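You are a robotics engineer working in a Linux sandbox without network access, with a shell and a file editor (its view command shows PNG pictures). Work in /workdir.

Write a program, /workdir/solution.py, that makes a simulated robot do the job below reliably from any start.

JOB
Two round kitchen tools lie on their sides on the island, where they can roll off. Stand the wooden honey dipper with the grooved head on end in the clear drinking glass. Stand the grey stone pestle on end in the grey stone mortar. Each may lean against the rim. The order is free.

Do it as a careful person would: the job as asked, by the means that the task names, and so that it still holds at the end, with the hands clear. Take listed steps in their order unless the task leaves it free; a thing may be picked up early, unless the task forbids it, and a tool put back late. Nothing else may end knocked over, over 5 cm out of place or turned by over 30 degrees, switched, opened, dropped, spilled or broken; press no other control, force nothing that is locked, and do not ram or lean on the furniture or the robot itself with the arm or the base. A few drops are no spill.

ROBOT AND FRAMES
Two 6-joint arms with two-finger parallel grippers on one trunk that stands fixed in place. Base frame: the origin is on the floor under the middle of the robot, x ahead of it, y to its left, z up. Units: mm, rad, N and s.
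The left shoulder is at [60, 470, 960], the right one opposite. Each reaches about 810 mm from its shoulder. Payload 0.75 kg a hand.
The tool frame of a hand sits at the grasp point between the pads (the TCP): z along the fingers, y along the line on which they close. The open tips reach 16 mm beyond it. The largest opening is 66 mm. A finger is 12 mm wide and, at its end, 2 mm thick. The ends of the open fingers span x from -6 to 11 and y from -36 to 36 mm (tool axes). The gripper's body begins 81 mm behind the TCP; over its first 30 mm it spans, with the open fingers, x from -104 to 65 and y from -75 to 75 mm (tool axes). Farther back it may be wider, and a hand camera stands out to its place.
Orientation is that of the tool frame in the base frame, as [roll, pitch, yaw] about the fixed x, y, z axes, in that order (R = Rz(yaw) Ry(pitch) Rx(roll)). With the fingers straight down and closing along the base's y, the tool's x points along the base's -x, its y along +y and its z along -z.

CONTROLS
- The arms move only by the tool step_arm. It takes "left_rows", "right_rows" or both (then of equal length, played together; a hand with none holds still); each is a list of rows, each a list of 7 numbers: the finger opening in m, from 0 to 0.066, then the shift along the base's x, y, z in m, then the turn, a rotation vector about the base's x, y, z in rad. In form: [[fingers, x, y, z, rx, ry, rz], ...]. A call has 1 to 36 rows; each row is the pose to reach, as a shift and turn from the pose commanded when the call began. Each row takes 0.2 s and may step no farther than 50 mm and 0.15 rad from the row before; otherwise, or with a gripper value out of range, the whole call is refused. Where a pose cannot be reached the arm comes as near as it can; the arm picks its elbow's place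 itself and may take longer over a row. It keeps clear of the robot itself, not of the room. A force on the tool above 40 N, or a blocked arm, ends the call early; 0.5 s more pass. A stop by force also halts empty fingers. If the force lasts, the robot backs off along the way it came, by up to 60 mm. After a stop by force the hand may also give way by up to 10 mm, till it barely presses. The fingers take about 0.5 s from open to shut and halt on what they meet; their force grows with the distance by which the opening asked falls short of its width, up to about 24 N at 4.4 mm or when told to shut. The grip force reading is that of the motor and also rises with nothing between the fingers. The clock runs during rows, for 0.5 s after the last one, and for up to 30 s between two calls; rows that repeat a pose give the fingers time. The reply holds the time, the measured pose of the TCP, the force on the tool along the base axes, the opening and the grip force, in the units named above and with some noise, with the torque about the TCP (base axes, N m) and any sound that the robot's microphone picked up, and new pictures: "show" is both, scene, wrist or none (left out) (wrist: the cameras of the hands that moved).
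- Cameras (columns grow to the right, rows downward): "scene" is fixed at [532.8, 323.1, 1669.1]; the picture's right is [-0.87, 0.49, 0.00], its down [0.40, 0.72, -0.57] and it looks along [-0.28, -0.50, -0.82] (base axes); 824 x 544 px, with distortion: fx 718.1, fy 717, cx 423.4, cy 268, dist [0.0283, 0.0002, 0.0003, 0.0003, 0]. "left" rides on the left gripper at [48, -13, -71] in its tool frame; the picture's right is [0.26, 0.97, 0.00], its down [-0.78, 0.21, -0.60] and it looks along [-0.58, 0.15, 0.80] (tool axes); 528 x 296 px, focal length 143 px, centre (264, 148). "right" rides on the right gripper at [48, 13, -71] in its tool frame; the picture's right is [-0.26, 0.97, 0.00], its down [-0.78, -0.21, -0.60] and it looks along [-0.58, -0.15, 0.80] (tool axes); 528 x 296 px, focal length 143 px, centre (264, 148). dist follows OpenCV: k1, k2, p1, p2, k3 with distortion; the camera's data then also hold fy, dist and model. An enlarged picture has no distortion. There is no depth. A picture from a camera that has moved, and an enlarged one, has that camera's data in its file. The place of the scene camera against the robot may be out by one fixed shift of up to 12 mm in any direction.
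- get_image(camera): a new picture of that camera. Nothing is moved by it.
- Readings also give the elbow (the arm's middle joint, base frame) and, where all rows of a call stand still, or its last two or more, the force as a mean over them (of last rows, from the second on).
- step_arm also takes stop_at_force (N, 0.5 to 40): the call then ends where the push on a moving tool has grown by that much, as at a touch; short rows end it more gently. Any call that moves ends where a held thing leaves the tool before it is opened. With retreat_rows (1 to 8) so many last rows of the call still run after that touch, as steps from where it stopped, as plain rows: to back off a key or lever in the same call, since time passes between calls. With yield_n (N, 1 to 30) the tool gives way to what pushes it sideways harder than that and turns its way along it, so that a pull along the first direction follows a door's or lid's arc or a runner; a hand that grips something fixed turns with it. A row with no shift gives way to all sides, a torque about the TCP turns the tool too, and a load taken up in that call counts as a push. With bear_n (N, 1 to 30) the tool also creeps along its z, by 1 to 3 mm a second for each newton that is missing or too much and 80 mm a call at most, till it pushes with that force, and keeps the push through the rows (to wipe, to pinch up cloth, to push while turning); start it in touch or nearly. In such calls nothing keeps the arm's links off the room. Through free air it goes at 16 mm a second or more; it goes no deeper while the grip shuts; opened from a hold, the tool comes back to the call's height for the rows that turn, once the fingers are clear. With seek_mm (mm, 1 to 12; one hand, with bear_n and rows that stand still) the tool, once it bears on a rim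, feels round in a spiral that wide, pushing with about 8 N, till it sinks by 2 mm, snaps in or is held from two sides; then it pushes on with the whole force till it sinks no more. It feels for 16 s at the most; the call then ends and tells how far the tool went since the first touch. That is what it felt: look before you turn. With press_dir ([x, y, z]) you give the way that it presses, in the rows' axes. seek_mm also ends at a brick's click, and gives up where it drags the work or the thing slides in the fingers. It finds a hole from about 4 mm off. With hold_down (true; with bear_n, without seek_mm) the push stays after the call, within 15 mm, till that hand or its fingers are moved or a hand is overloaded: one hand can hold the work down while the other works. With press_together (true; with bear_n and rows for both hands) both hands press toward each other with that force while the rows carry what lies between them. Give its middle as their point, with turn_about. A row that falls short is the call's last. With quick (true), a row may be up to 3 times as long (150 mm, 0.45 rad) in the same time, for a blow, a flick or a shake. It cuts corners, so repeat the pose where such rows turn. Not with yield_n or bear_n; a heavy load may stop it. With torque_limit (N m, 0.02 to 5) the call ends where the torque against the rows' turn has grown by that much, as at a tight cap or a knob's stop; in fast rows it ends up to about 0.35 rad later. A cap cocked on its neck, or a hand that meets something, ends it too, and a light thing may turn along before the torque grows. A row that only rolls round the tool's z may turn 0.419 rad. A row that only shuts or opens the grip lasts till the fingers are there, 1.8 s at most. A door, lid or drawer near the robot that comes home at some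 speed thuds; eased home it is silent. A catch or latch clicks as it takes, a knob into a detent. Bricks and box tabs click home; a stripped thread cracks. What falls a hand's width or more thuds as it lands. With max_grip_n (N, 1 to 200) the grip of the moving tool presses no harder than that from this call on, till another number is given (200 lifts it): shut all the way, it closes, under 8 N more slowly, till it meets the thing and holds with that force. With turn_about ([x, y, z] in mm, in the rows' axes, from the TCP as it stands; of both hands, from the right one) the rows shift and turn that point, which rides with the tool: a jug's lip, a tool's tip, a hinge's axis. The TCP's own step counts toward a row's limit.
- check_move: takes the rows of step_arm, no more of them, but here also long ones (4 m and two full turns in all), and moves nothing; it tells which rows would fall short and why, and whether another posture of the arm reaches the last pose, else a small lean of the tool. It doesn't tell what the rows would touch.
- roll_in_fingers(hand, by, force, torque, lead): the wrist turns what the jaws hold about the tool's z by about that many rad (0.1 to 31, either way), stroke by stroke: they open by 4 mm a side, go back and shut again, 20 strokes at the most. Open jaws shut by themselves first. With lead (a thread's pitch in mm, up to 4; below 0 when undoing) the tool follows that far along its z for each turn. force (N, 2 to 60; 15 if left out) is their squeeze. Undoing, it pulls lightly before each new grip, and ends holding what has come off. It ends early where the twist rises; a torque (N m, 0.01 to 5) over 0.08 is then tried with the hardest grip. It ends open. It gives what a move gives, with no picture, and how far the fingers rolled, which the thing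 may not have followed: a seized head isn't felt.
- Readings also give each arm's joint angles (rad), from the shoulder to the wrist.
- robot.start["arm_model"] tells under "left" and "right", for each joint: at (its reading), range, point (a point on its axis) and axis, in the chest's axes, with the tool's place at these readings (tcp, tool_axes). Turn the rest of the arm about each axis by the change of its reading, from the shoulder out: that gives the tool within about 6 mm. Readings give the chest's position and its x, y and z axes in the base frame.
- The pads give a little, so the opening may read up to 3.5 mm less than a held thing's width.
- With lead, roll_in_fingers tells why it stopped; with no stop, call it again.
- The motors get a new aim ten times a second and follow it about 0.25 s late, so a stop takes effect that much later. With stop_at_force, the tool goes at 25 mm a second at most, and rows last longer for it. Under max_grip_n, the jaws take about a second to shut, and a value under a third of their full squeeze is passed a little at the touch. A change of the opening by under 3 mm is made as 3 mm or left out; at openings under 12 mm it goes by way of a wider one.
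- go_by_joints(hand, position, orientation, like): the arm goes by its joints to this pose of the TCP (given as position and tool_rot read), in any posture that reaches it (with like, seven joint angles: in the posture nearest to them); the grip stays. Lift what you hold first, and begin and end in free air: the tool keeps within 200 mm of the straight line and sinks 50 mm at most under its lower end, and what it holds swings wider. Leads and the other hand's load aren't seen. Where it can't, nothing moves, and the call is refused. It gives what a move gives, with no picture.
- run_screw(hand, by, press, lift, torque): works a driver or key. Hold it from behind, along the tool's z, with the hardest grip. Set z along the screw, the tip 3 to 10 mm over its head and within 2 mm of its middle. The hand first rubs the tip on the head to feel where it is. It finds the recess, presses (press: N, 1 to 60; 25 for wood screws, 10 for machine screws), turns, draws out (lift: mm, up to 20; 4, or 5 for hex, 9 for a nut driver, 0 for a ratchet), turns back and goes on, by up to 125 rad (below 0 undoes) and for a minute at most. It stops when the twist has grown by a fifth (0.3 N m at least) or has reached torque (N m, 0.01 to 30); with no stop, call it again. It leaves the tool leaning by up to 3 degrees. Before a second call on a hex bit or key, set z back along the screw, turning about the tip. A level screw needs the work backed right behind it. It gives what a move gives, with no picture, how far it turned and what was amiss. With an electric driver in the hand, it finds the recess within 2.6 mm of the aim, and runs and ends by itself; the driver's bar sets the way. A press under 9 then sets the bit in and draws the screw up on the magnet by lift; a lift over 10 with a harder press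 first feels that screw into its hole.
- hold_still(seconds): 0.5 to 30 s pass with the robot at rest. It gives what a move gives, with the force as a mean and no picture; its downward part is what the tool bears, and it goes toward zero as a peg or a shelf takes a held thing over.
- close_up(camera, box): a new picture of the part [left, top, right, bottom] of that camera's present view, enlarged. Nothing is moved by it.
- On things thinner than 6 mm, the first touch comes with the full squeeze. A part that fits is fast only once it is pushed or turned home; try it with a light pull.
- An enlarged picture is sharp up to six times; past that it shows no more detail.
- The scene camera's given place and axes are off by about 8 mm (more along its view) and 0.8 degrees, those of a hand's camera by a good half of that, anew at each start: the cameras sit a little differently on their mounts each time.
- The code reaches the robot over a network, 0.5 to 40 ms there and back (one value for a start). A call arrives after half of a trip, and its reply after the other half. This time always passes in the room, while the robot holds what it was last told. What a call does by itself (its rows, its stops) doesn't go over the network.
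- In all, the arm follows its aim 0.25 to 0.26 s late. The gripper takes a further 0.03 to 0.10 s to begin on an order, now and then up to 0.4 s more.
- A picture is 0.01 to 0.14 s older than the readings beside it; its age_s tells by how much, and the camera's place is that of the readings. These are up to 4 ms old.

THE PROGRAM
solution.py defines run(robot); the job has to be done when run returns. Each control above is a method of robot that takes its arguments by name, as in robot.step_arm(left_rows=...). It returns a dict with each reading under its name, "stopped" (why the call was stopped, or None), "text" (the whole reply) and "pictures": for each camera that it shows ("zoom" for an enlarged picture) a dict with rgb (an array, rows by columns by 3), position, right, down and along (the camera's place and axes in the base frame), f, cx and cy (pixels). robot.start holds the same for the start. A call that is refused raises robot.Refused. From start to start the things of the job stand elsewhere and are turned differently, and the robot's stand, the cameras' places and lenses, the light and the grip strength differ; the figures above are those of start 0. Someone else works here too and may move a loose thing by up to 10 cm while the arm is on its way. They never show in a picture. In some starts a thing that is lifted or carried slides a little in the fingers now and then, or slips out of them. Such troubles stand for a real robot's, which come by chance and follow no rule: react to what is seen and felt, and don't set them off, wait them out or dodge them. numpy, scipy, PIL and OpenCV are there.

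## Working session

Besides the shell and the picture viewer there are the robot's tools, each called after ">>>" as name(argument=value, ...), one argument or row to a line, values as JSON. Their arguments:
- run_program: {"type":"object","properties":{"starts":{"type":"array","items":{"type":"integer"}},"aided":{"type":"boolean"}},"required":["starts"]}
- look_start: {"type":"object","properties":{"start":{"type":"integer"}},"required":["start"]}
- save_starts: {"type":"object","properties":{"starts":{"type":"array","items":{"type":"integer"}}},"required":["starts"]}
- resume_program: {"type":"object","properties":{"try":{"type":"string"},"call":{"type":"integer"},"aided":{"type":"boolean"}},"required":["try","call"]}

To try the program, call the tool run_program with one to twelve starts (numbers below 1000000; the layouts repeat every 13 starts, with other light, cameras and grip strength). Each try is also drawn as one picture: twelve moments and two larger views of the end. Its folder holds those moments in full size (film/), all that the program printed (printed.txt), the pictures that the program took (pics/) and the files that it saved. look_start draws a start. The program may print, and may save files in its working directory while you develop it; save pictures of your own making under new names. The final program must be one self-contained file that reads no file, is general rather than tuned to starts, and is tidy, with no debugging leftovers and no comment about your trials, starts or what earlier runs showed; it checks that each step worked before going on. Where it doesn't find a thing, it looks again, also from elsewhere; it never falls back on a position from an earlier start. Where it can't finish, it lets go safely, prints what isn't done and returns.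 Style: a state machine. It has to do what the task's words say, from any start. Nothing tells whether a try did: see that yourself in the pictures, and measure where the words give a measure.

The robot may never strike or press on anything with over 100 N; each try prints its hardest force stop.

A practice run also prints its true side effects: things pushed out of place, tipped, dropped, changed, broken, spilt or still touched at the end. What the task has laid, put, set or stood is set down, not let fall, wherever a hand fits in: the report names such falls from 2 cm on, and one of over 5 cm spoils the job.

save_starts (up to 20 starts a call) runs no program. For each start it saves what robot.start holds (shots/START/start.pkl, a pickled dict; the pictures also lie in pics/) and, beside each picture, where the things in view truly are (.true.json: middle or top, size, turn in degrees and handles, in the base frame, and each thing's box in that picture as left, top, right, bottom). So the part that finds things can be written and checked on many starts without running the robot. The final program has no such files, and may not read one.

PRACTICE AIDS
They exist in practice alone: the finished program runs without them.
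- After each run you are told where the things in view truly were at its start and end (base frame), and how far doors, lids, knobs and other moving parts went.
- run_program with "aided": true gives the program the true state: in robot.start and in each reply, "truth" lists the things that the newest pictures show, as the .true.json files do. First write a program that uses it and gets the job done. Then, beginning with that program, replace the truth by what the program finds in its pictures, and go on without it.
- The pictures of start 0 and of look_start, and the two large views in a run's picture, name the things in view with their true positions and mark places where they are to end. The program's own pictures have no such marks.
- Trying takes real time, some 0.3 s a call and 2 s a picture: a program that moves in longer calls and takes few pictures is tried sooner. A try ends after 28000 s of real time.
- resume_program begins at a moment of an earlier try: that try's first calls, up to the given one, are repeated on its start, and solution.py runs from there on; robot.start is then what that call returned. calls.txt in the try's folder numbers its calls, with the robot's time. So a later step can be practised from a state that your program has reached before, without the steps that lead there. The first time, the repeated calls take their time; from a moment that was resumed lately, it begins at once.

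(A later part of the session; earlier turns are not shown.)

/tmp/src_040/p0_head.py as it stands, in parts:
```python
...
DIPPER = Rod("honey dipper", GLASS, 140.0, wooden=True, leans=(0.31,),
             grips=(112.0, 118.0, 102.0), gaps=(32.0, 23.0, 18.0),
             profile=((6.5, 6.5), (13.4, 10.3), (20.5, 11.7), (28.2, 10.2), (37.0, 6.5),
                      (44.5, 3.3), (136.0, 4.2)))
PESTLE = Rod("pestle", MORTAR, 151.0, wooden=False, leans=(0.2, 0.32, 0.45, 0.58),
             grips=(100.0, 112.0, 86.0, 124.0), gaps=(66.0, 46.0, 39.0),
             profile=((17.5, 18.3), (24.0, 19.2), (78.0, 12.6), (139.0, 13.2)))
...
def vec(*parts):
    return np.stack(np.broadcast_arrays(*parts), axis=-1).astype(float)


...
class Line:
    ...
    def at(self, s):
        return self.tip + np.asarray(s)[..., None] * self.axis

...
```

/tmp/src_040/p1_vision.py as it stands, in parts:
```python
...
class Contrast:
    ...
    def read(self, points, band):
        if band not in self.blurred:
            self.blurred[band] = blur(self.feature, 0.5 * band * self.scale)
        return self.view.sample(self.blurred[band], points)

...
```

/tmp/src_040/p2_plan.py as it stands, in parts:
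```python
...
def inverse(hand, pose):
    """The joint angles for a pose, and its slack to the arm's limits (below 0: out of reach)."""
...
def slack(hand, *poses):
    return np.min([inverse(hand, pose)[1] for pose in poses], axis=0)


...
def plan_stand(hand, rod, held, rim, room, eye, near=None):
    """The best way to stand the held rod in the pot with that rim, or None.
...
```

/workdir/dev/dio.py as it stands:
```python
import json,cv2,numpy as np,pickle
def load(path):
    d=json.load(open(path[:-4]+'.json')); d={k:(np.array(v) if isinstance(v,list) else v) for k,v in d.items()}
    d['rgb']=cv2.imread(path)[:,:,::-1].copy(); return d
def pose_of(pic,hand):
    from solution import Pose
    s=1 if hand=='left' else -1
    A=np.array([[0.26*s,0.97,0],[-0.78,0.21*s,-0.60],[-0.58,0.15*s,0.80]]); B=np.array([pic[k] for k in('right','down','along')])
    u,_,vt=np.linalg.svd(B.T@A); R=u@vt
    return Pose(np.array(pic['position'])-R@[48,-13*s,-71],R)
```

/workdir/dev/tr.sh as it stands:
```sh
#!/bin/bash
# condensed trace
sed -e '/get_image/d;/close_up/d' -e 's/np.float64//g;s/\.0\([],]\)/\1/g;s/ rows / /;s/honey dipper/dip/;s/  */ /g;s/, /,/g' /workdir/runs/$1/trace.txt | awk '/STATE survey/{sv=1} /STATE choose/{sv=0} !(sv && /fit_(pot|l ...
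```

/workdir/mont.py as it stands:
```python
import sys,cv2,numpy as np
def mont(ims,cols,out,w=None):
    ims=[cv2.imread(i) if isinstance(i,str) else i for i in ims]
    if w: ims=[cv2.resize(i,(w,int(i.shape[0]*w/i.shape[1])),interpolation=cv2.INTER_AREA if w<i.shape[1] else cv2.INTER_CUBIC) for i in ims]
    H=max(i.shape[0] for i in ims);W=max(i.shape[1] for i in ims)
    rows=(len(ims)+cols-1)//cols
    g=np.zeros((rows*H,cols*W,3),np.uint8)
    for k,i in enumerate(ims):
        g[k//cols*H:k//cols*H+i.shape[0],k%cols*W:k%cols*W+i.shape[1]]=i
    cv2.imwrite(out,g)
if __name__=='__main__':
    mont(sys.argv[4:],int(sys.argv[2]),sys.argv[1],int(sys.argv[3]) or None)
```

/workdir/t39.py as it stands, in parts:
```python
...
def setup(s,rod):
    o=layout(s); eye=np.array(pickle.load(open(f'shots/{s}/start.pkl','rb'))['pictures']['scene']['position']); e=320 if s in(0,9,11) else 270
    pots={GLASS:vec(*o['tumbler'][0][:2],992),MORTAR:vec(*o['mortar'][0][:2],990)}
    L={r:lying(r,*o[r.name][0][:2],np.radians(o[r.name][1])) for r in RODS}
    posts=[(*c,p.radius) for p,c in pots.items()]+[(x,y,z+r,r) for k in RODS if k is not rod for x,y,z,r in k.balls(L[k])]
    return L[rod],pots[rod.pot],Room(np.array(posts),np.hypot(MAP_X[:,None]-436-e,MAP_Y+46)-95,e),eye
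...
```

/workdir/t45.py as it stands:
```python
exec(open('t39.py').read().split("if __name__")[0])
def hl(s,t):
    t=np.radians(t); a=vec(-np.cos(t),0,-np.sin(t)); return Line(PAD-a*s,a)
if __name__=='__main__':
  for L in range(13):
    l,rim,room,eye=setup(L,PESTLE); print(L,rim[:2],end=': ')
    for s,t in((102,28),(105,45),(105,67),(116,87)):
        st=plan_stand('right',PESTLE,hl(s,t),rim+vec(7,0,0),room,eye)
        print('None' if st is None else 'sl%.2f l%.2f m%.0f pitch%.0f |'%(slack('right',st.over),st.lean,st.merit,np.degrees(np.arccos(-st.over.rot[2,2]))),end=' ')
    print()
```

View /tmp/m.png

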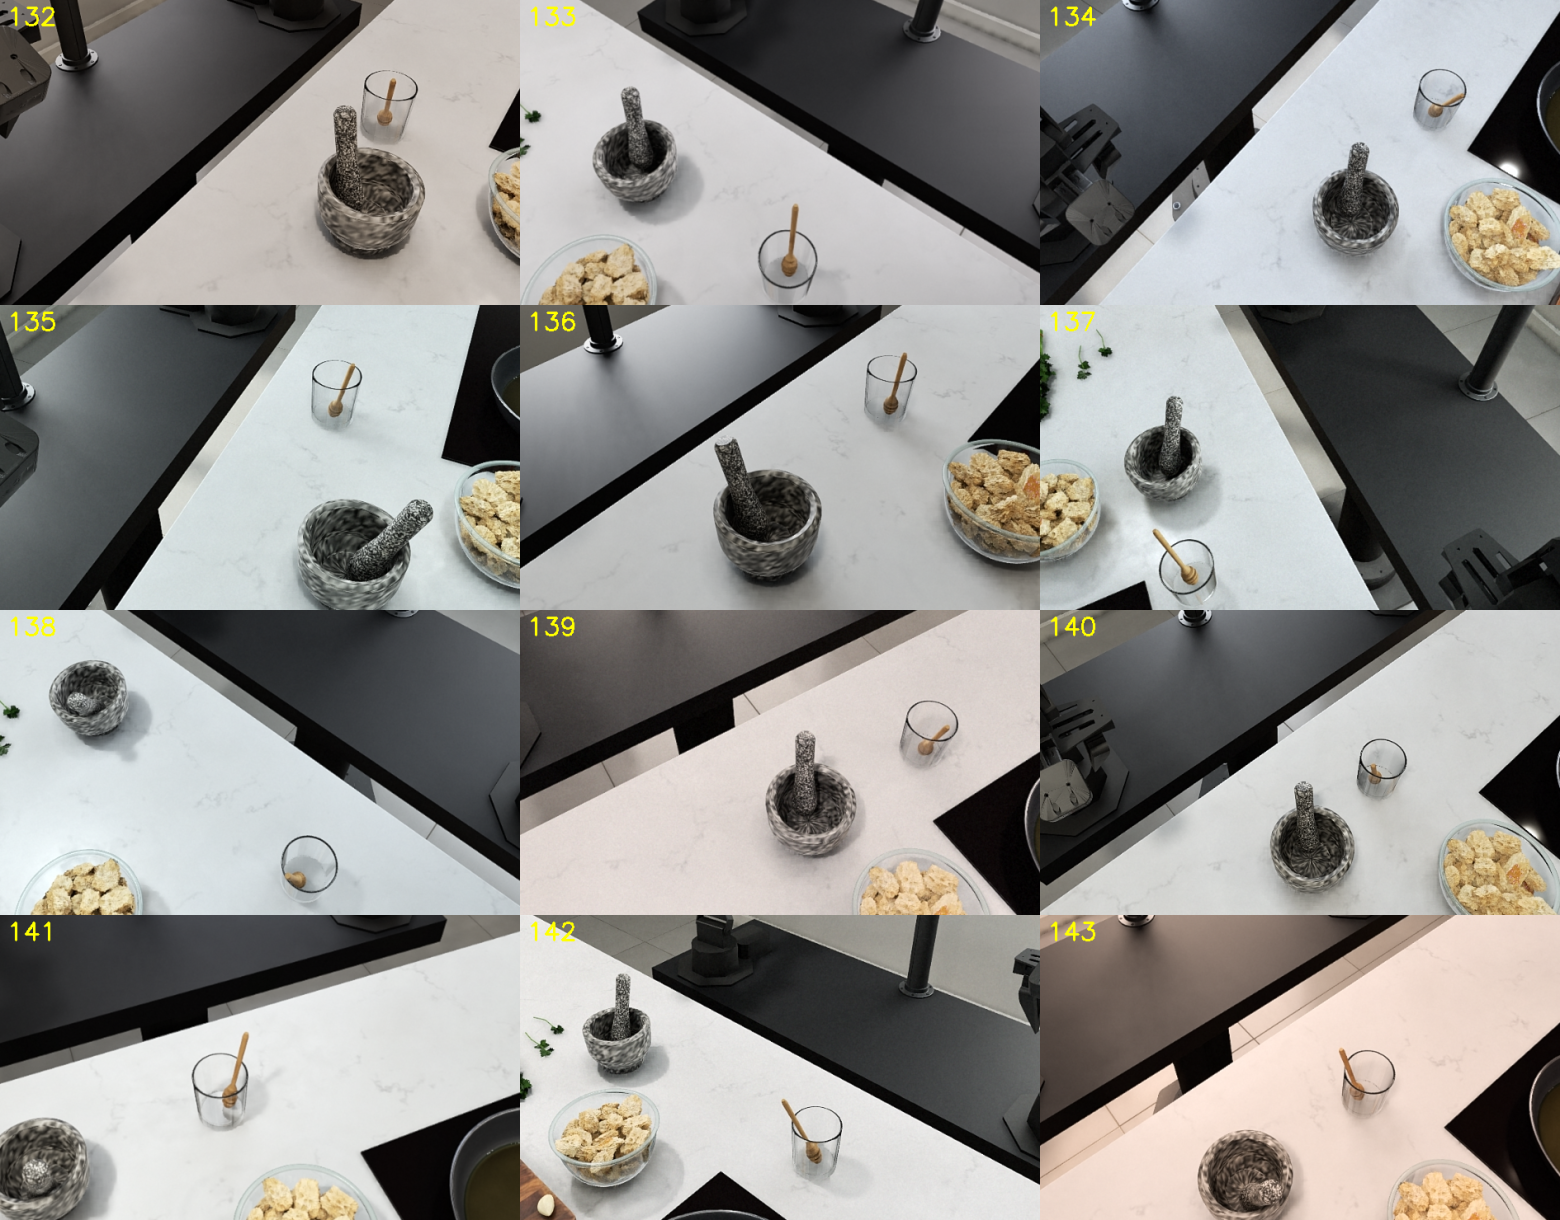

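View /workdir/runs/040_start133/film.png

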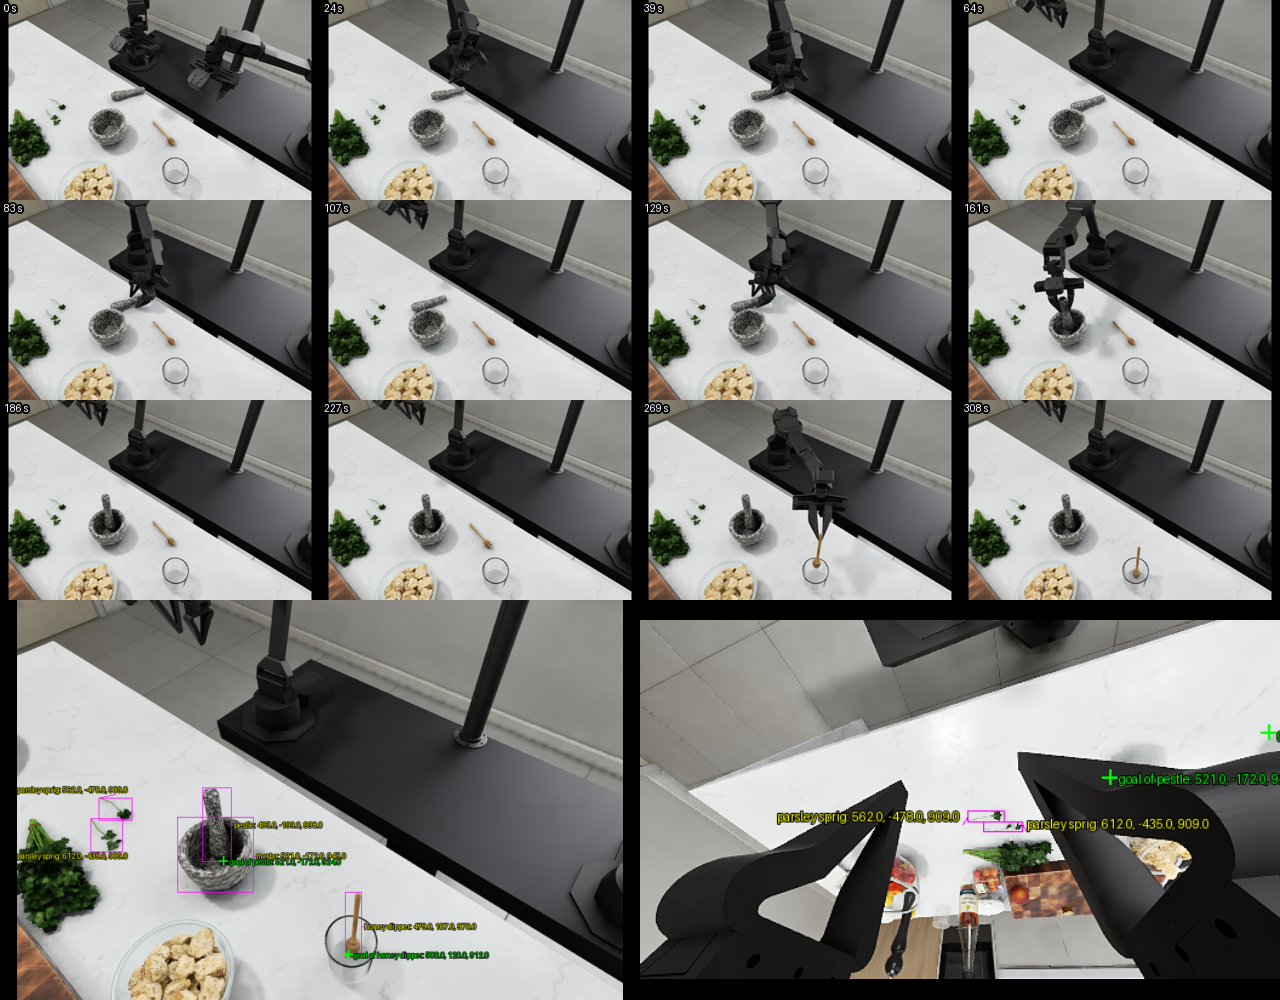

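```bash
cd /workdir && ls runs/040_start143/pics/*.png | xargs -n1 basename | tr '\n' ' '; python - <<'E'
import glob,os
F=sorted(glob.glob('/workdir/runs/040_start143/pics/*.png'))
k=max(i for i,f in enumerate(F) if 'scene' in f)
os.system('cd /workdir; python mont.py /tmp/m.png 4 380 '+' '.join(F[k-8:k]))
E
```

```text
000_left.png 000_right.png 000_scene.png 004_scene.png 005_zoom.png 006_zoom.png 007_zoom.png 008_zoom.png 012_right.png 014_right.png 021_right.png 034_right.png 038_right.png 039_zoom.png 044_right.png 045_zoom.png 075_scene.png 076_zoom.png 077_zoom.png 078_zoom.png 079_zoom.png 082_right.png 084_right.png 091_right.png 102_right.png 106_right.png 107_zoom.png 110_right.png 111_zoom.png 113_right.png 114_zoom.png 117_right.png 118_zoom.png 122_right.png 123_zoom.png 148_scene.png 149_zoom.png 150_zoom.png 151_zoom.png 152_zoom.png 
```

View /tmp/m.png

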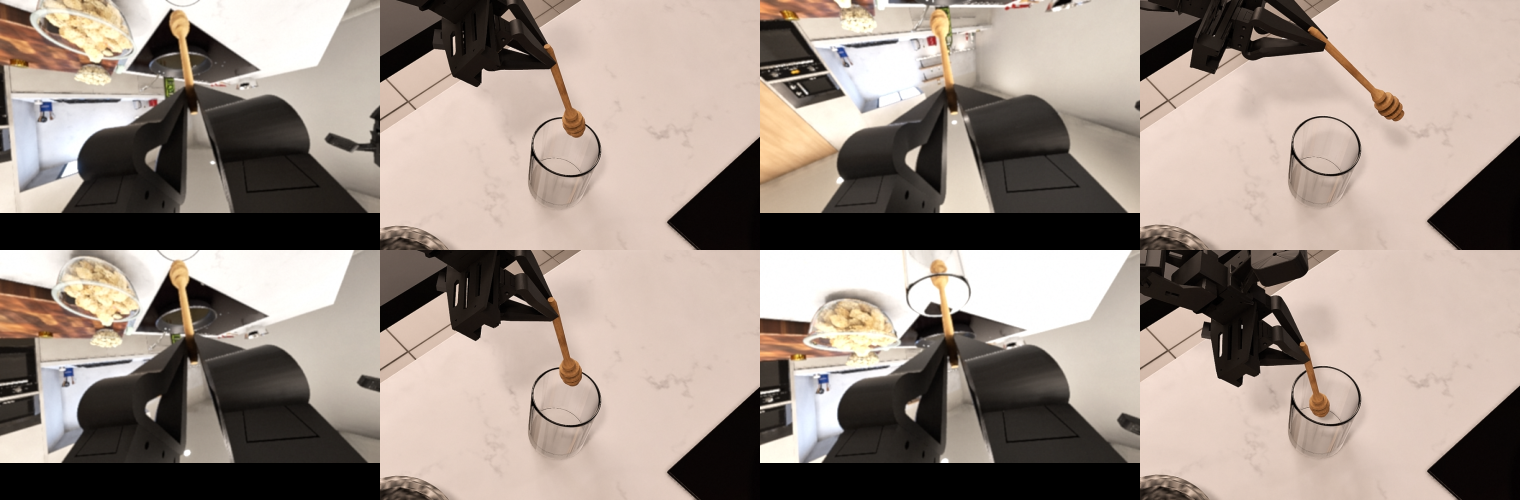

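>>> run_program(
  starts=[144,145,146,147,148,149,150,151,152,153,154,155],
)

```text
start 144: the program ran to its end; ended at 221 s after 158 calls; force stops 2, the hardest at 40 N; side effects: none; picture: runs/041_start144/film.png
truly, at the start (base frame, mm): honey dipper middle [312.0, 85.0, 912.0], turned -65.0 degrees; tumbler top [465.0, 162.0, 912.0], turned -35.0 degrees; pestle middle [316.0, -134.0, 919.0], turned 82.0 degrees; mortar top [514.0, -23.0, 924.0], turned -30.0 degrees; tumbler middle [465.0, 162.0, 946.0], turned -35.0 degrees; mortar middle [514.0, -23.0, 945.0], turned -30.0 degrees; piece of bread middle [649.0, -6.0, 980.0]; piece of bread middle [664.0, 26.0, 974.0]; piece of bread middle [687.0, 1.0, 981.0]; piece of bread middle [691.0, 58.0, 977.0]; piece of bread middle [702.0, -45.0, 968.0]
truly, at the end (base frame, mm): honey dipper middle [490.0, 158.0, 978.0], turned 167.0 degrees; pestle middle [487.0, -54.0, 996.0], turned 40.0 degrees; mortar top [514.0, -23.0, 924.0], turned -30.0 degrees; parsley sprig middle [562.0, -428.0, 909.0], turned 94.0 degrees; tumbler middle [465.0, 162.0, 946.0], turned -35.0 degrees; parsley sprig middle [612.0, -385.0, 909.0], turned 86.0 degrees
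line_up: stopped in row 4 (right hand): the force on the tool passed its limit at 40 N (the readings are from after the stop); the commanded pose is now the measured one
carry: stopped in row 5 (right hand): the force on the tool passed its limit at 40 N (the readings are from after the stop); the commanded pose is now the measured one
lift: stopped in row 5 (left hand): the held thing left the tool; the commanded pose is now the measured one
The pestle stands in the mortar.
The honey dipper stands in the glass.

start 145: the program ran to its end; ended at 173 s after 120 calls; force stops 0; side effects: none; picture: runs/041_start145/film.png
truly, at the start (base frame, mm): honey dipper middle [351.0, 64.0, 912.0], turned -82.0 degrees; tumbler top [448.0, 91.0, 912.0], turned 138.0 degrees; pestle middle [357.0, -243.0, 919.0], turned -59.0 degrees; tumbler middle [448.0, 91.0, 946.0], turned 138.0 degrees; mortar middle [510.0, -115.0, 945.0], turned 103.0 degrees; parsley sprig middle [562.0, -428.0, 909.0], turned 94.0 degrees; parsley sprig middle [612.0, -385.0, 909.0], turned 86.0 degrees; piece of bread middle [649.0, -5.0, 980.0]; piece of bread middle [664.0, 26.0, 974.0]; piece of bread middle [649.0, -24.0, 961.0]; piece of bread middle [655.0, -3.0, 961.0]; piece of bread middle [664.0, -42.0, 971.0]; piece of bread middle [684.0, -54.0, 956.0]; piece of bread middle [673.0, -25.0, 968.0]; piece of bread middle [691.0, 58.0, 977.0]; piece of bread middle [683.0, 51.0, 956.0]
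truly, at the end (base frame, mm): honey dipper middle [455.0, 69.0, 978.0], turned 106.0 degrees; tumbler top [448.0, 91.0, 912.0], turned 138.0 degrees; pestle middle [471.0, -111.0, 998.0], turned -18.0 degrees; parsley sprig middle [562.0, -428.0, 909.0], turned 94.0 degrees; parsley sprig middle [612.0, -385.0, 909.0], turned 86.0 degrees
The pestle stands in the mortar.
The honey dipper stands in the glass.

start 146: the program ran to its end; ended at 203 s after 137 calls; force stops 0; side effects: none; picture: runs/041_start146/film.png
truly, at the start (base frame, mm): honey dipper middle [390.0, -23.0, 912.0], turned 75.0 degrees; pestle middle [332.0, -272.0, 919.0], turned -32.0 degrees; mortar top [521.0, -172.0, 924.0], turned 58.0 degrees; mortar middle [521.0, -172.0, 945.0], turned 58.0 degrees; tumbler middle [508.0, 120.0, 946.0], turned 24.0 degrees; piece of bread middle [649.0, -55.0, 980.0]; piece of bread middle [649.0, -74.0, 961.0]; piece of bread middle [664.0, -92.0, 971.0]; piece of bread middle [649.0, -41.0, 950.0]; piece of bread middle [673.0, -75.0, 968.0]; piece of bread middle [664.0, -24.0, 974.0]; piece of bread middle [687.0, -49.0, 981.0]; parsley sprig middle [562.0, -478.0, 909.0], turned 94.0 degrees; piece of bread middle [702.0, -95.0, 968.0]; parsley sprig middle [612.0, -435.0, 909.0], turned 86.0 degrees; piece of bread middle [716.0, -80.0, 982.0]
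truly, at the end (base frame, mm): honey dipper middle [482.0, 108.0, 975.0], turned 31.0 degrees; pestle middle [487.0, -194.0, 997.0], turned 23.0 degrees; mortar top [521.0, -172.0, 924.0], turned 58.0 degrees; parsley sprig middle [562.0, -478.0, 909.0], turned 94.0 degrees; parsley sprig middle [612.0, -435.0, 909.0], turned 86.0 degrees; mortar middle [521.0, -172.0, 945.0], turned 58.0 degrees
The pestle stands in the mortar.
The honey dipper stands in the glass.

start 147: the program ran to its end; ended at 199 s after 132 calls; force stops 0; side effects: none; picture: runs/041_start147/film.png
truly, at the start (base frame, mm): honey dipper middle [352.0, -10.0, 912.0], turned -57.0 degrees; pestle middle [334.0, -329.0, 919.0], turned -113.0 degrees; mortar top [515.0, -195.0, 924.0], turned -67.0 degrees; tumbler middle [514.0, 79.0, 946.0], turned -12.0 degrees; mortar middle [515.0, -195.0, 945.0], turned -67.0 degrees; piece of bread middle [649.0, -105.0, 980.0]; piece of bread middle [664.0, -74.0, 974.0]; piece of bread middle [655.0, -103.0, 961.0]; piece of bread middle [649.0, -124.0, 961.0]; piece of bread middle [691.0, -42.0, 977.0]; piece of bread middle [683.0, -49.0, 956.0]; piece of bread middle [664.0, -142.0, 971.0]; piece of bread middle [687.0, -99.0, 981.0]; piece of bread middle [673.0, -125.0, 968.0]
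truly, at the end (base frame, mm): honey dipper middle [525.0, 62.0, 976.0], turned 129.0 degrees; tumbler top [514.0, 79.0, 912.0], turned -12.0 degrees; pestle middle [486.0, -171.0, 996.0], turned -50.0 degrees; mortar top [515.0, -195.0, 924.0], turned -67.0 degrees; parsley sprig middle [562.0, -528.0, 909.0], turned 94.0 degrees; mortar middle [515.0, -195.0, 945.0], turned -67.0 degrees; parsley sprig middle [612.0, -485.0, 909.0], turned 86.0 degrees
The pestle stands in the mortar.
The honey dipper stands in the glass.

start 148: the program ran to its end; ended at 255 s after 171 calls; force stops 0; side effects: none; picture: runs/041_start148/film.png
truly, at the start (base frame, mm): honey dipper middle [385.0, -18.0, 912.0], turned -40.0 degrees; pestle middle [379.0, -175.0, 919.0], turned 64.0 degrees; mortar top [526.0, -177.0, 924.0], turned 5.0 degrees; tumbler middle [414.0, 127.0, 946.0], turned -53.0 degrees; mortar middle [526.0, -177.0, 945.0], turned 5.0 degrees; piece of bread middle [649.0, -74.0, 961.0]; piece of bread middle [649.0, -56.0, 980.0]; piece of bread middle [664.0, -92.0, 971.0]; parsley sprig middle [562.0, -478.0, 909.0], turned 94.0 degrees; piece of bread middle [664.0, -24.0, 974.0]; piece of bread middle [673.0, -75.0, 968.0]; piece of bread middle [684.0, -104.0, 956.0]; parsley sprig middle [612.0, -435.0, 909.0], turned 86.0 degrees; piece of bread middle [691.0, 8.0, 977.0]; piece of bread middle [687.0, -49.0, 981.0]; piece of bread middle [683.0, 1.0, 956.0]
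truly, at the end (base frame, mm): honey dipper middle [431.0, 112.0, 977.0], turned 126.0 degrees; pestle middle [560.0, -167.0, 996.0], turned -160.0 degrees; parsley sprig middle [562.0, -478.0, 909.0], turned 94.0 degrees; tumbler middle [414.0, 127.0, 946.0], turned -52.0 degrees; parsley sprig middle [612.0, -435.0, 909.0], turned 86.0 degrees; mortar middle [526.0, -177.0, 945.0], turned 5.0 degrees
lift: stopped in row 9 (right hand): the held thing left the tool; the commanded pose is now the measured one
The pestle stands in the mortar.
The honey dipper stands in the glass.

start 149: the program ran to its end; ended at 188 s after 141 calls; force stops 0; side effects: none; picture: runs/041_start149/film.png
truly, at the start (base frame, mm): honey dipper middle [322.0, 40.0, 912.0], turned -114.0 degrees; tumbler top [460.0, 131.0, 912.0], turned 162.0 degrees; pestle middle [320.0, -180.0, 919.0], turned 69.0 degrees; mortar top [500.0, -223.0, 924.0], turned 72.0 degrees; mortar middle [500.0, -223.0, 945.0], turned 72.0 degrees; tumbler middle [460.0, 131.0, 946.0], turned 162.0 degrees; piece of bread middle [649.0, -24.0, 961.0]; piece of bread middle [649.0, -5.0, 980.0]; piece of bread middle [664.0, -42.0, 971.0]; piece of bread middle [655.0, -3.0, 961.0]; piece of bread middle [664.0, 26.0, 974.0]; piece of bread middle [673.0, -25.0, 968.0]; piece of bread middle [684.0, -54.0, 956.0]; piece of bread middle [682.0, -40.0, 939.0]; piece of bread middle [687.0, 1.0, 981.0]; piece of bread middle [702.0, -45.0, 968.0]
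truly, at the end (base frame, mm): honey dipper middle [477.0, 113.0, 979.0], turned 132.0 degrees; pestle middle [469.0, -248.0, 997.0], turned 32.0 degrees; mortar top [500.0, -223.0, 924.0], turned 72.0 degrees; parsley sprig middle [562.0, -428.0, 909.0], turned 94.0 degrees; mortar middle [500.0, -223.0, 945.0], turned 72.0 degrees; parsley sprig middle [612.0, -385.0, 909.0], turned 86.0 degrees; tumbler middle [460.0, 131.0, 946.0], turned 162.0 degrees
The pestle stands in the mortar.
The honey dipper stands in the glass.

start 150: the program ran to its end; ended at 184 s after 129 calls; force stops 0; side effects: none; picture: runs/041_start150/film.png
truly, at the start (base frame, mm): honey dipper middle [334.0, 138.0, 912.0], turned 30.0 degrees; tumbler top [528.0, 190.0, 912.0], turned -35.0 degrees; pestle middle [364.0, -210.0, 919.0], turned 54.0 degrees; mortar top [511.0, -9.0, 924.0], turned -95.0 degrees; tumbler middle [528.0, 190.0, 946.0], turned -35.0 degrees; mortar middle [511.0, -9.0, 945.0], turned -95.0 degrees; piece of bread middle [655.0, 34.0, 950.0]; piece of bread middle [649.0, -6.0, 980.0]; piece of bread middle [664.0, 26.0, 974.0]; piece of bread middle [649.0, 9.0, 950.0]; piece of bread middle [691.0, 58.0, 977.0]; piece of bread middle [683.0, 51.0, 956.0]; piece of bread middle [664.0, -42.0, 971.0]; piece of bread middle [687.0, 1.0, 981.0]; piece of bread middle [673.0, -25.0, 968.0]; piece of bread middle [684.0, -54.0, 956.0]
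truly, at the end (base frame, mm): honey dipper middle [535.0, 167.0, 977.0], turned 109.0 degrees; tumbler top [528.0, 190.0, 912.0], turned -35.0 degrees; pestle middle [488.0, -42.0, 996.0], turned 61.0 degrees; mortar top [511.0, -9.0, 924.0], turned -95.0 degrees; parsley sprig middle [562.0, -428.0, 909.0], turned 94.0 degrees; tumbler middle [528.0, 190.0, 946.0], turned -35.0 degrees; parsley sprig middle [612.0, -385.0, 909.0], turned 86.0 degrees
The pestle stands in the mortar.
The honey dipper stands in the glass.

start 151: the program ran to its end; ended at 450 s after 334 calls; force stops 0; side effects: none; picture: runs/041_start151/film.png
truly, at the start (base frame, mm): honey dipper middle [357.0, 44.0, 912.0], turned 113.0 degrees; pestle middle [347.0, -105.0, 919.0], turned 19.0 degrees; mortar top [460.0, -262.0, 924.0], turned 160.0 degrees; mortar middle [460.0, -262.0, 945.0], turned 160.0 degrees; tumbler middle [456.0, 203.0, 946.0], turned -49.0 degrees; piece of bread middle [649.0, -24.0, 961.0]; piece of bread middle [649.0, -5.0, 980.0]; piece of bread middle [673.0, -25.0, 968.0]; piece of bread middle [664.0, 26.0, 974.0]; piece of bread middle [702.0, -45.0, 968.0]; piece of bread middle [687.0, 1.0, 981.0]
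truly, at the end (base frame, mm): honey dipper middle [472.0, 184.0, 979.0], turned 137.0 degrees; pestle middle [436.0, -295.0, 996.0], turned 49.0 degrees; mortar top [460.0, -262.0, 924.0], turned 160.0 degrees; mortar middle [460.0, -262.0, 945.0], turned 160.0 degrees; parsley sprig middle [562.0, -428.0, 909.0], turned 94.0 degrees; tumbler middle [455.0, 202.0, 946.0], turned -50.0 degrees; parsley sprig middle [612.0, -385.0, 909.0], turned 86.0 degrees
The pestle stands in the mortar.
The honey dipper stands in the glass.

start 152: the program ran to its end; ended at 273 s after 188 calls; force stops 3, the hardest at 40 N; side effects: none; picture: runs/041_start152/film.png
truly, at the start (base frame, mm): honey dipper middle [406.0, -46.0, 912.0], turned -124.0 degrees; tumbler top [542.0, 172.0, 912.0], turned 173.0 degrees; pestle middle [409.0, -324.0, 919.0], turned -15.0 degrees; mortar top [556.0, -72.0, 924.0], turned -152.0 degrees; tumbler middle [542.0, 172.0, 946.0], turned 173.0 degrees; mortar middle [556.0, -72.0, 945.0], turned -152.0 degrees
truly, at the end (base frame, mm): honey dipper middle [573.0, 189.0, 979.0], turned -162.0 degrees; tumbler top [551.0, 179.0, 912.0], turned 172.0 degrees; pestle middle [540.0, -109.0, 994.0], turned 71.0 degrees; mortar top [556.0, -72.0, 924.0], turned -152.0 degrees; parsley sprig middle [612.0, -478.0, 909.0], turned 94.0 degrees
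line_up: stopped in row 4 (right hand): the force on the tool passed its limit at 40 N (the readings are from after the stop); the commanded pose is now the measured one
carry: stopped in row 5 (right hand): the force on the tool passed its limit at 40 N (the readings are from after the stop); the commanded pose is now the measured one
carry: stopped in row 4 (right hand): the force on the tool passed its limit at 40 N (the readings are from after the stop); the commanded pose is now the measured one
The pestle stands in the mortar.
The honey dipper stands in the glass.

start 153: the program ran to its end; ended at 180 s after 125 calls; force stops 0; side effects: none; picture: runs/041_start153/film.png
truly, at the start (base frame, mm): honey dipper middle [346.0, 98.0, 912.0], turned -172.0 degrees; tumbler top [465.0, -30.0, 912.0], turned -82.0 degrees; pestle middle [344.0, -273.0, 919.0], turned 113.0 degrees; mortar top [498.0, -226.0, 924.0], turned 152.0 degrees; mortar middle [498.0, -226.0, 945.0], turned 152.0 degrees; tumbler middle [465.0, -30.0, 946.0], turned -82.0 degrees; piece of bread middle [649.0, -55.0, 980.0]; piece of bread middle [664.0, -92.0, 971.0]; piece of bread middle [659.0, -85.0, 953.0]; piece of bread middle [655.0, -16.0, 950.0]; piece of bread middle [649.0, -41.0, 950.0]; piece of bread middle [664.0, -24.0, 974.0]; parsley sprig middle [562.0, -478.0, 909.0], turned 94.0 degrees; piece of bread middle [673.0, -75.0, 968.0]; piece of bread middle [684.0, -104.0, 956.0]; piece of bread middle [691.0, 8.0, 977.0]
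truly, at the end (base frame, mm): honey dipper middle [462.0, -55.0, 978.0], turned 82.0 degrees; tumbler top [465.0, -30.0, 912.0], turned -82.0 degrees; pestle middle [533.0, -220.0, 996.0], turned -178.0 degrees; mortar top [498.0, -226.0, 924.0], turned 153.0 degrees; parsley sprig middle [562.0, -478.0, 909.0], turned 94.0 degrees; mortar middle [498.0, -226.0, 945.0], turned 153.0 degrees; parsley sprig middle [612.0, -435.0, 909.0], turned 86.0 degrees
approach: the pestle is not under the hand
The pestle stands in the mortar.
The honey dipper stands in the glass.

start 154: the program ran to its end; ended at 268 s after 178 calls; force stops 0; side effects: none; picture: runs/041_start154/film.png
truly, at the start (base frame, mm): honey dipper middle [368.0, -36.0, 912.0], turned -57.0 degrees; tumbler top [509.0, -59.0, 912.0], turned 88.0 degrees; pestle middle [504.0, -203.0, 919.0], turned -173.0 degrees; mortar top [547.0, -323.0, 924.0], turned 101.0 degrees; mortar middle [547.0, -323.0, 945.0], turned 101.0 degrees; tumbler middle [509.0, -59.0, 946.0], turned 88.0 degrees; parsley sprig middle [612.0, -478.0, 909.0], turned 94.0 degrees
truly, at the end (base frame, mm): honey dipper middle [526.0, -41.0, 979.0], turned -122.0 degrees; tumbler top [508.0, -58.0, 912.0], turned 86.0 degrees; pestle middle [582.0, -318.0, 997.0], turned -162.0 degrees; mortar middle [547.0, -323.0, 945.0], turned 101.0 degrees; parsley sprig middle [612.0, -478.0, 909.0], turned 94.0 degrees
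lift: stopped in row 3 (right hand): the held thing left the tool; the commanded pose is now the measured one
The pestle stands in the mortar.
The honey dipper stands in the glass.

start 155: the program ran to its end; ended at 178 s after 125 calls; force stops 0; side effects: none; picture: runs/041_start155/film.png
truly, at the start (base frame, mm): honey dipper middle [400.0, 25.0, 912.0], turned -20.0 degrees; pestle middle [327.0, -296.0, 919.0], turned 58.0 degrees; mortar top [529.0, -254.0, 924.0], turned -25.0 degrees; tumbler middle [484.0, 202.0, 946.0], turned 40.0 degrees; mortar middle [529.0, -254.0, 945.0], turned -25.0 degrees; piece of bread middle [649.0, -56.0, 980.0]; piece of bread middle [649.0, -74.0, 961.0]; piece of bread middle [664.0, -92.0, 971.0]; piece of bread middle [655.0, -53.0, 961.0]; piece of bread middle [673.0, -75.0, 968.0]; piece of bread middle [664.0, -24.0, 974.0]; piece of bread middle [684.0, -104.0, 956.0]; piece of bread middle [687.0, -49.0, 981.0]; parsley sprig middle [562.0, -478.0, 909.0], turned 94.0 degrees; piece of bread middle [691.0, 8.0, 977.0]; piece of bread middle [702.0, -95.0, 968.0]
truly, at the end (base frame, mm): honey dipper middle [493.0, 178.0, 979.0], turned 113.0 degrees; pestle middle [562.0, -269.0, 998.0], turned 167.0 degrees; mortar top [529.0, -254.0, 924.0], turned -25.0 degrees; parsley sprig middle [562.0, -478.0, 909.0], turned 94.0 degrees; mortar middle [529.0, -254.0, 945.0], turned -25.0 degrees; tumbler middle [485.0, 202.0, 946.0], turned 39.0 degrees; parsley sprig middle [612.0, -435.0, 909.0], turned 86.0 degrees
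The pestle stands in the mortar.
The honey dipper stands in the glass.
```

```bash
cd /workdir; cat > t48.py <<'E'
import sys,glob,os; sys.path.insert(0,'dev')
from dio import *; from solution import *
for s in sys.argv[1:]:
    print(s)
    for f in sorted(glob.glob(f'runs/{s}/pics/*_right.png')+glob.glob(f'runs/{s}/pics/*_left.png'))[2:]:
        h='right' if 'right' in f else 'left'; P=pose_of(load(f),h); q,sl=inverse(h,P)
        if P.at[2]>1010: print(' ',os.path.basename(f)[:5],P.at.round(),q.round(2),sl.round(2),'pitch %.0f'%np.degrees(np.arccos(-P.rot[2,2])))
E
python t48.py 041_start144 041_start152 041_start151
```

```text
041_start144
  012_r [ 309. -168. 1012.] [ 0.67 -0.04  1.85  0.47  1.13  2.26] 1.59 pitch 28
  036_r [ 415. -244. 1025.] [0.34 0.14 1.6  0.51 1.36 2.01] 1.43 pitch 29
  040_r [ 507.  -28. 1120.] [ 0.76  0.63  0.56  0.06  1.28 -0.07] 0.1 pitch 38
  046_r [ 509.  -32. 1119.] [ 0.77  0.48  0.89  0.    0.98 -0.05] 0.36 pitch 45
  052_r [ 492.  -43. 1052.] [ 0.78  0.38  1.27 -0.01  0.7  -0.04] 0.85 pitch 45
  085_l [ 289.  136. 1010.] [-0.86  0.01  1.77 -0.25  1.14 -2.81] 0.49 pitch 19
  122_l [ 325.  159. 1010.] [-0.81  0.01  1.75 -0.11  1.13 -2.76] 0.58 pitch 16
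  145_l [ 366.  158. 1020.] [-0.72  0.09  1.63 -0.17  1.15 -2.66] 0.78 pitch 18
  149_l [ 491.  146. 1151.] [-0.74  0.1   1.41  0.38  0.8  -0.45] 1.07 pitch 52
  152_l [ 486.  156. 1156.] [-0.72  0.15  1.24  0.26  1.04 -0.41] 0.81 pitch 43
  158_l [ 482.  157. 1065.] [-0.72  0.13  1.58  0.34  0.75 -0.53] 1.29 pitch 43
041_start152
  013_r [ 351. -323. 1013.] [ 0.7  -0.26  2.08 -0.44  1.11 -2.03] 2.03 pitch 26
  040_r [ 427. -325. 1014.] [ 0.56 -0.07  1.88 -0.42  1.06 -2.16] 1.79 pitch 27
  044_r [ 544.  -80. 1131.] [ 0.69  0.58  0.63 -0.04  1.24  0.04] 0.14 pitch 39
  086_r [ 417. -329. 1012.] [ 0.54 -0.09  1.9  -0.37  1.07 -2.22] 1.68 pitch 25
  111_r [ 427. -330. 1020.] [ 0.54 -0.08  1.88 -0.41  1.06 -2.19] 1.73 pitch 27
  115_r [ 554.  -90. 1129.] [ 0.46  0.41  1.16  0.97  0.81 -1.08] 0.69 pitch 66
  118_r [ 555. -107. 1139.] [ 0.41  0.37  1.31  1.32  0.79 -1.44] 0.91 pitch 76
  124_r [ 558. -114. 1062.] [ 0.39  0.42  1.48  1.55  0.77 -1.77] 1.2 pitch 76
  183_l [ 492.   64. 1016.] [-0.7   0.68  0.73 -0.16  1.42 -1.61] 0.21 pitch 20
  186_l [ 561.  183. 1154.] [-0.79  0.36  1.14  1.03  1.11 -1.24] 0.67 pitch 65
  191_l [ 570.  190. 1058.] [-0.77  0.4   1.41  1.19  0.96 -1.54] 1.08 pitch 65
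041_start151
  040_r [ 379. -127. 1017.] [ 0.93  0.13  1.63 -0.31  1.02 -2.47] 1.17 pitch 27
  044_r [ 477. -242. 1140.] [ 0.51  0.55  0.49 -0.03  2.06  0.06] 0.06 pitch 3
  048_r [ 465. -257. 1129.] [ 0.48  0.2   1.11  0.    1.58 -0.06] 0.62 pitch 15
  052_r [ 460. -267. 1135.] [ 0.4   0.05  1.32  0.15  1.37 -0.23] 0.92 pitch 25
  058_r [ 458. -268. 1055.] [ 0.4   0.02  1.62  0.17  1.09 -0.28] 1.47 pitch 25
  114_l [ 412.   31. 1022.] [-0.88  0.73  0.58 -0.04  1.69  0.25] 0.11 pitch 8
  158_l [ 423.   56. 1018.] [-0.84  0.65  0.74 -0.04  1.62  0.29] 0.22 pitch 8
  205_l [ 437.   58. 1019.] [-0.82  0.69  0.68 -0.04  1.64  0.3 ] 0.17 pitch 8
  246_l [ 432.   65. 1018.] [-0.82  0.65  0.75 -0.04  1.61  0.31] 0.23 pitch 8
  291_l [ 424.   47. 1022.] [-0.84  0.7   0.63 -0.05  1.67  0.3 ] 0.14 pitch 8
  334_l [ 420.   51. 1012.] [-0.85  0.67  0.73 -0.04  1.63  0.3 ] 0.21 pitch 7
  337_l [ 470.  194. 1144.] [-0.43 -0.12  2.04 -2.11  0.49  2.2 ] 0.77 pitch 85
  344_l [ 472.  188. 1051.] [-0.45  0.05  2.19 -2.49  0.68  2.63] 0.84 pitch 85
```

View /workdir/runs/041_start152/film.png

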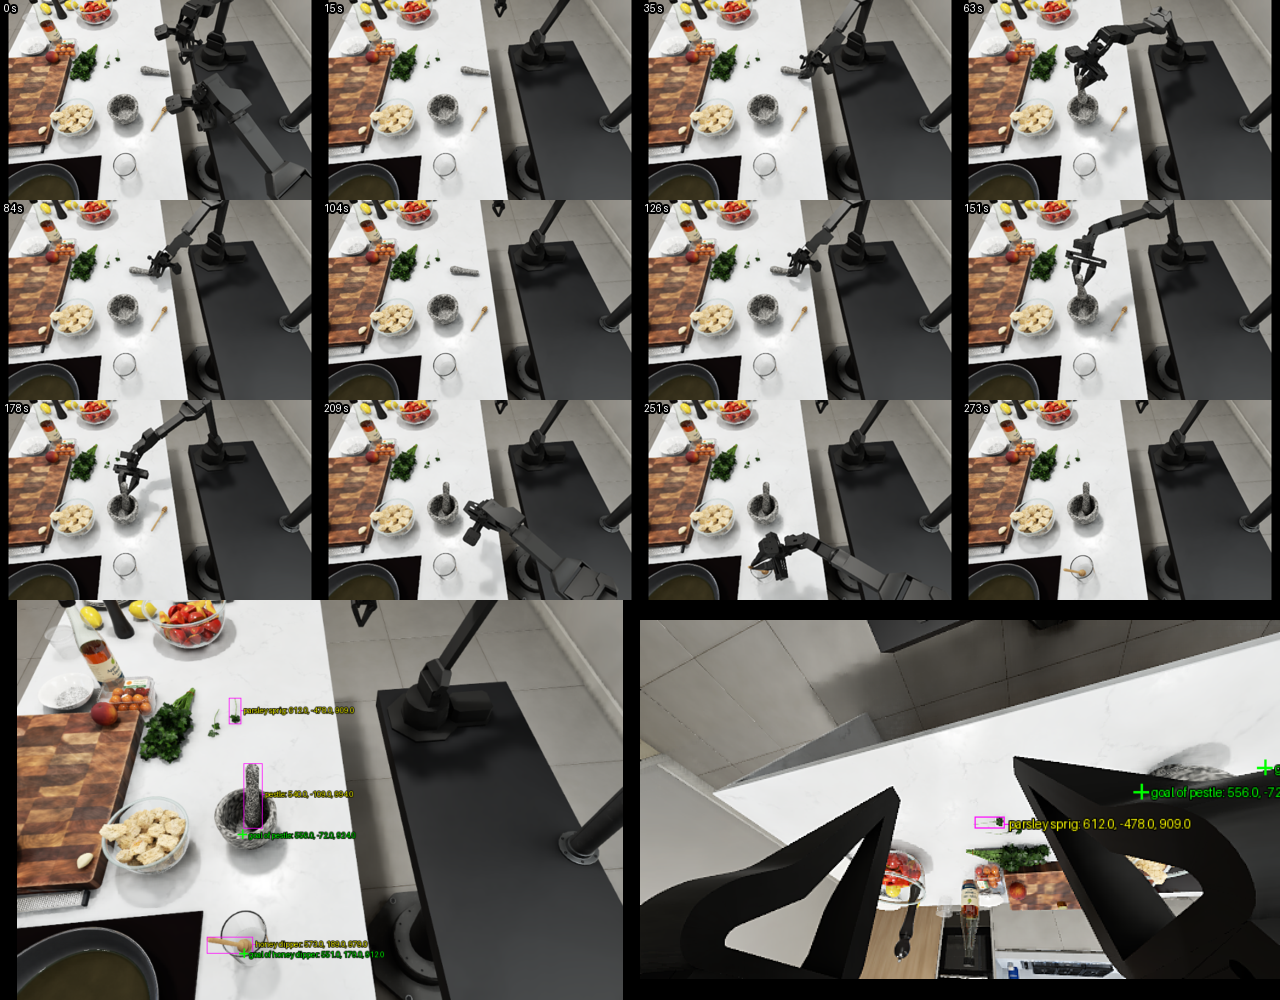

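View /workdir/runs/041_start151/film.png

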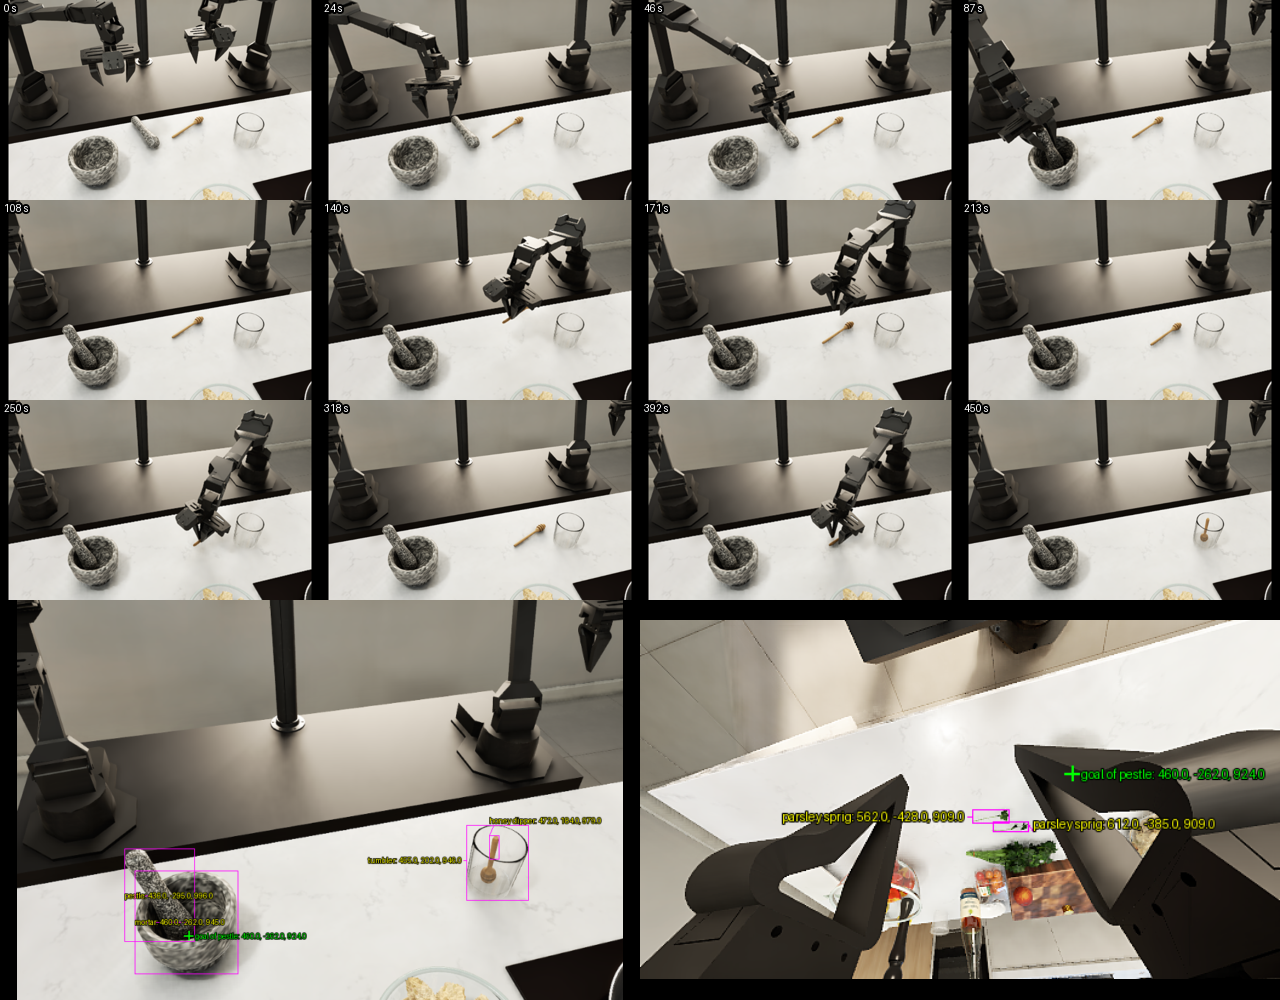

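```bash
cd /workdir && cat > t49.py <<'E'
exec(open('t45.py').read().split("if __name__")[0])
l,rim,room,eye=setup(1,PESTLE)
for t in(50,55,60,65,70,75):
  for d in(0,10):
    st=plan_stand('right',PESTLE,hl(105,t),rim+vec(d,d,0),room,eye)
    print(t,d,'None' if st is None else 'sl%.2f l%.2f m%.0f pitch%.0f'%(slack('right',st.over),st.lean,st.merit,np.degrees(np.arccos(-st.over.rot[2,2]))),st.over.at.round(),inverse('right',st.over)[0].round(2))
l,rim,room,eye=setup(8,DIPPER)
for s in(102,112,118,124,130):
  print(s,end=': ')
  for t in(-20,-16,-12,-8,-4,0,5,10):
    st=plan_stand('left',DIPPER,hl(s,t),rim,room,eye)
    print(t,'None' if st is None else 'sl%.2f m%.0f'%(slack('left',st.over),st.merit),end=' | ')
  print()
E
python t49.py; dev/tr.sh 036_start125 | grep -E "STATE approach|fit_held dip"
```

```text
STATE approach pestle Grip(hand='right',side=1,s=100,tilt=0.5,gap=66,roll=(0.0),skew=(0.0),draw=(0.0),stands=True) bias [0,0,0]
STATE approach pestle Grip(hand='right',side=1,s=100,tilt=0.5,gap=66,roll=(0.0),skew=(0.0),draw=(0.0),stands=True) bias [7,-20,0]
STATE approach dip Grip(hand='left',side=1,s=112,tilt=-0.15,gap=32,roll=(0.0),skew=(0.0),draw=(35.0),stands=True) bias [5,-22,0]
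 fit 40 fit_held dip [412,79,1012] yaw 115 lean 94 s 102 z0 10 tilt -12 sup 0.91 err [-0,-2,-4]
STATE approach dip Grip(hand='left',side=1,s=112,tilt=-0.15,gap=32,roll=(0.0),skew=(0.0),draw=(35.0),stands=True) bias [3,-24,0]
 fit 56 fit_held dip [399,86,1018] yaw 107 lean 93 s 107 z0 10 tilt -12 sup 0.9 err [-4,-3,1]
 fit 57 fit_held dip [470,205,1103] yaw 161 lean 17 s 107 z0 9 tilt -12 sup 0.85 err [-4,-3,1]
 fit 60 fit_held dip [468,197,1010] yaw 160 lean 17 s 108 z0 8 tilt -12 sup 0.82 err [-3,-2,1]Traceback (most recent call last):
  File "/workdir/t49.py", line 1, in <module>
    exec(open('t45.py').read().split("if __name__")[0])
    ~~~~^^^^^^^^^^^^^^^^^^^^^^^^^^^^^^^^^^^^^^^^^^^^^^^
  File "<string>", line 1
    exec(open('t39.py').read().split("
                                     ^
SyntaxError: unterminated string literal (detected at line 1)
```

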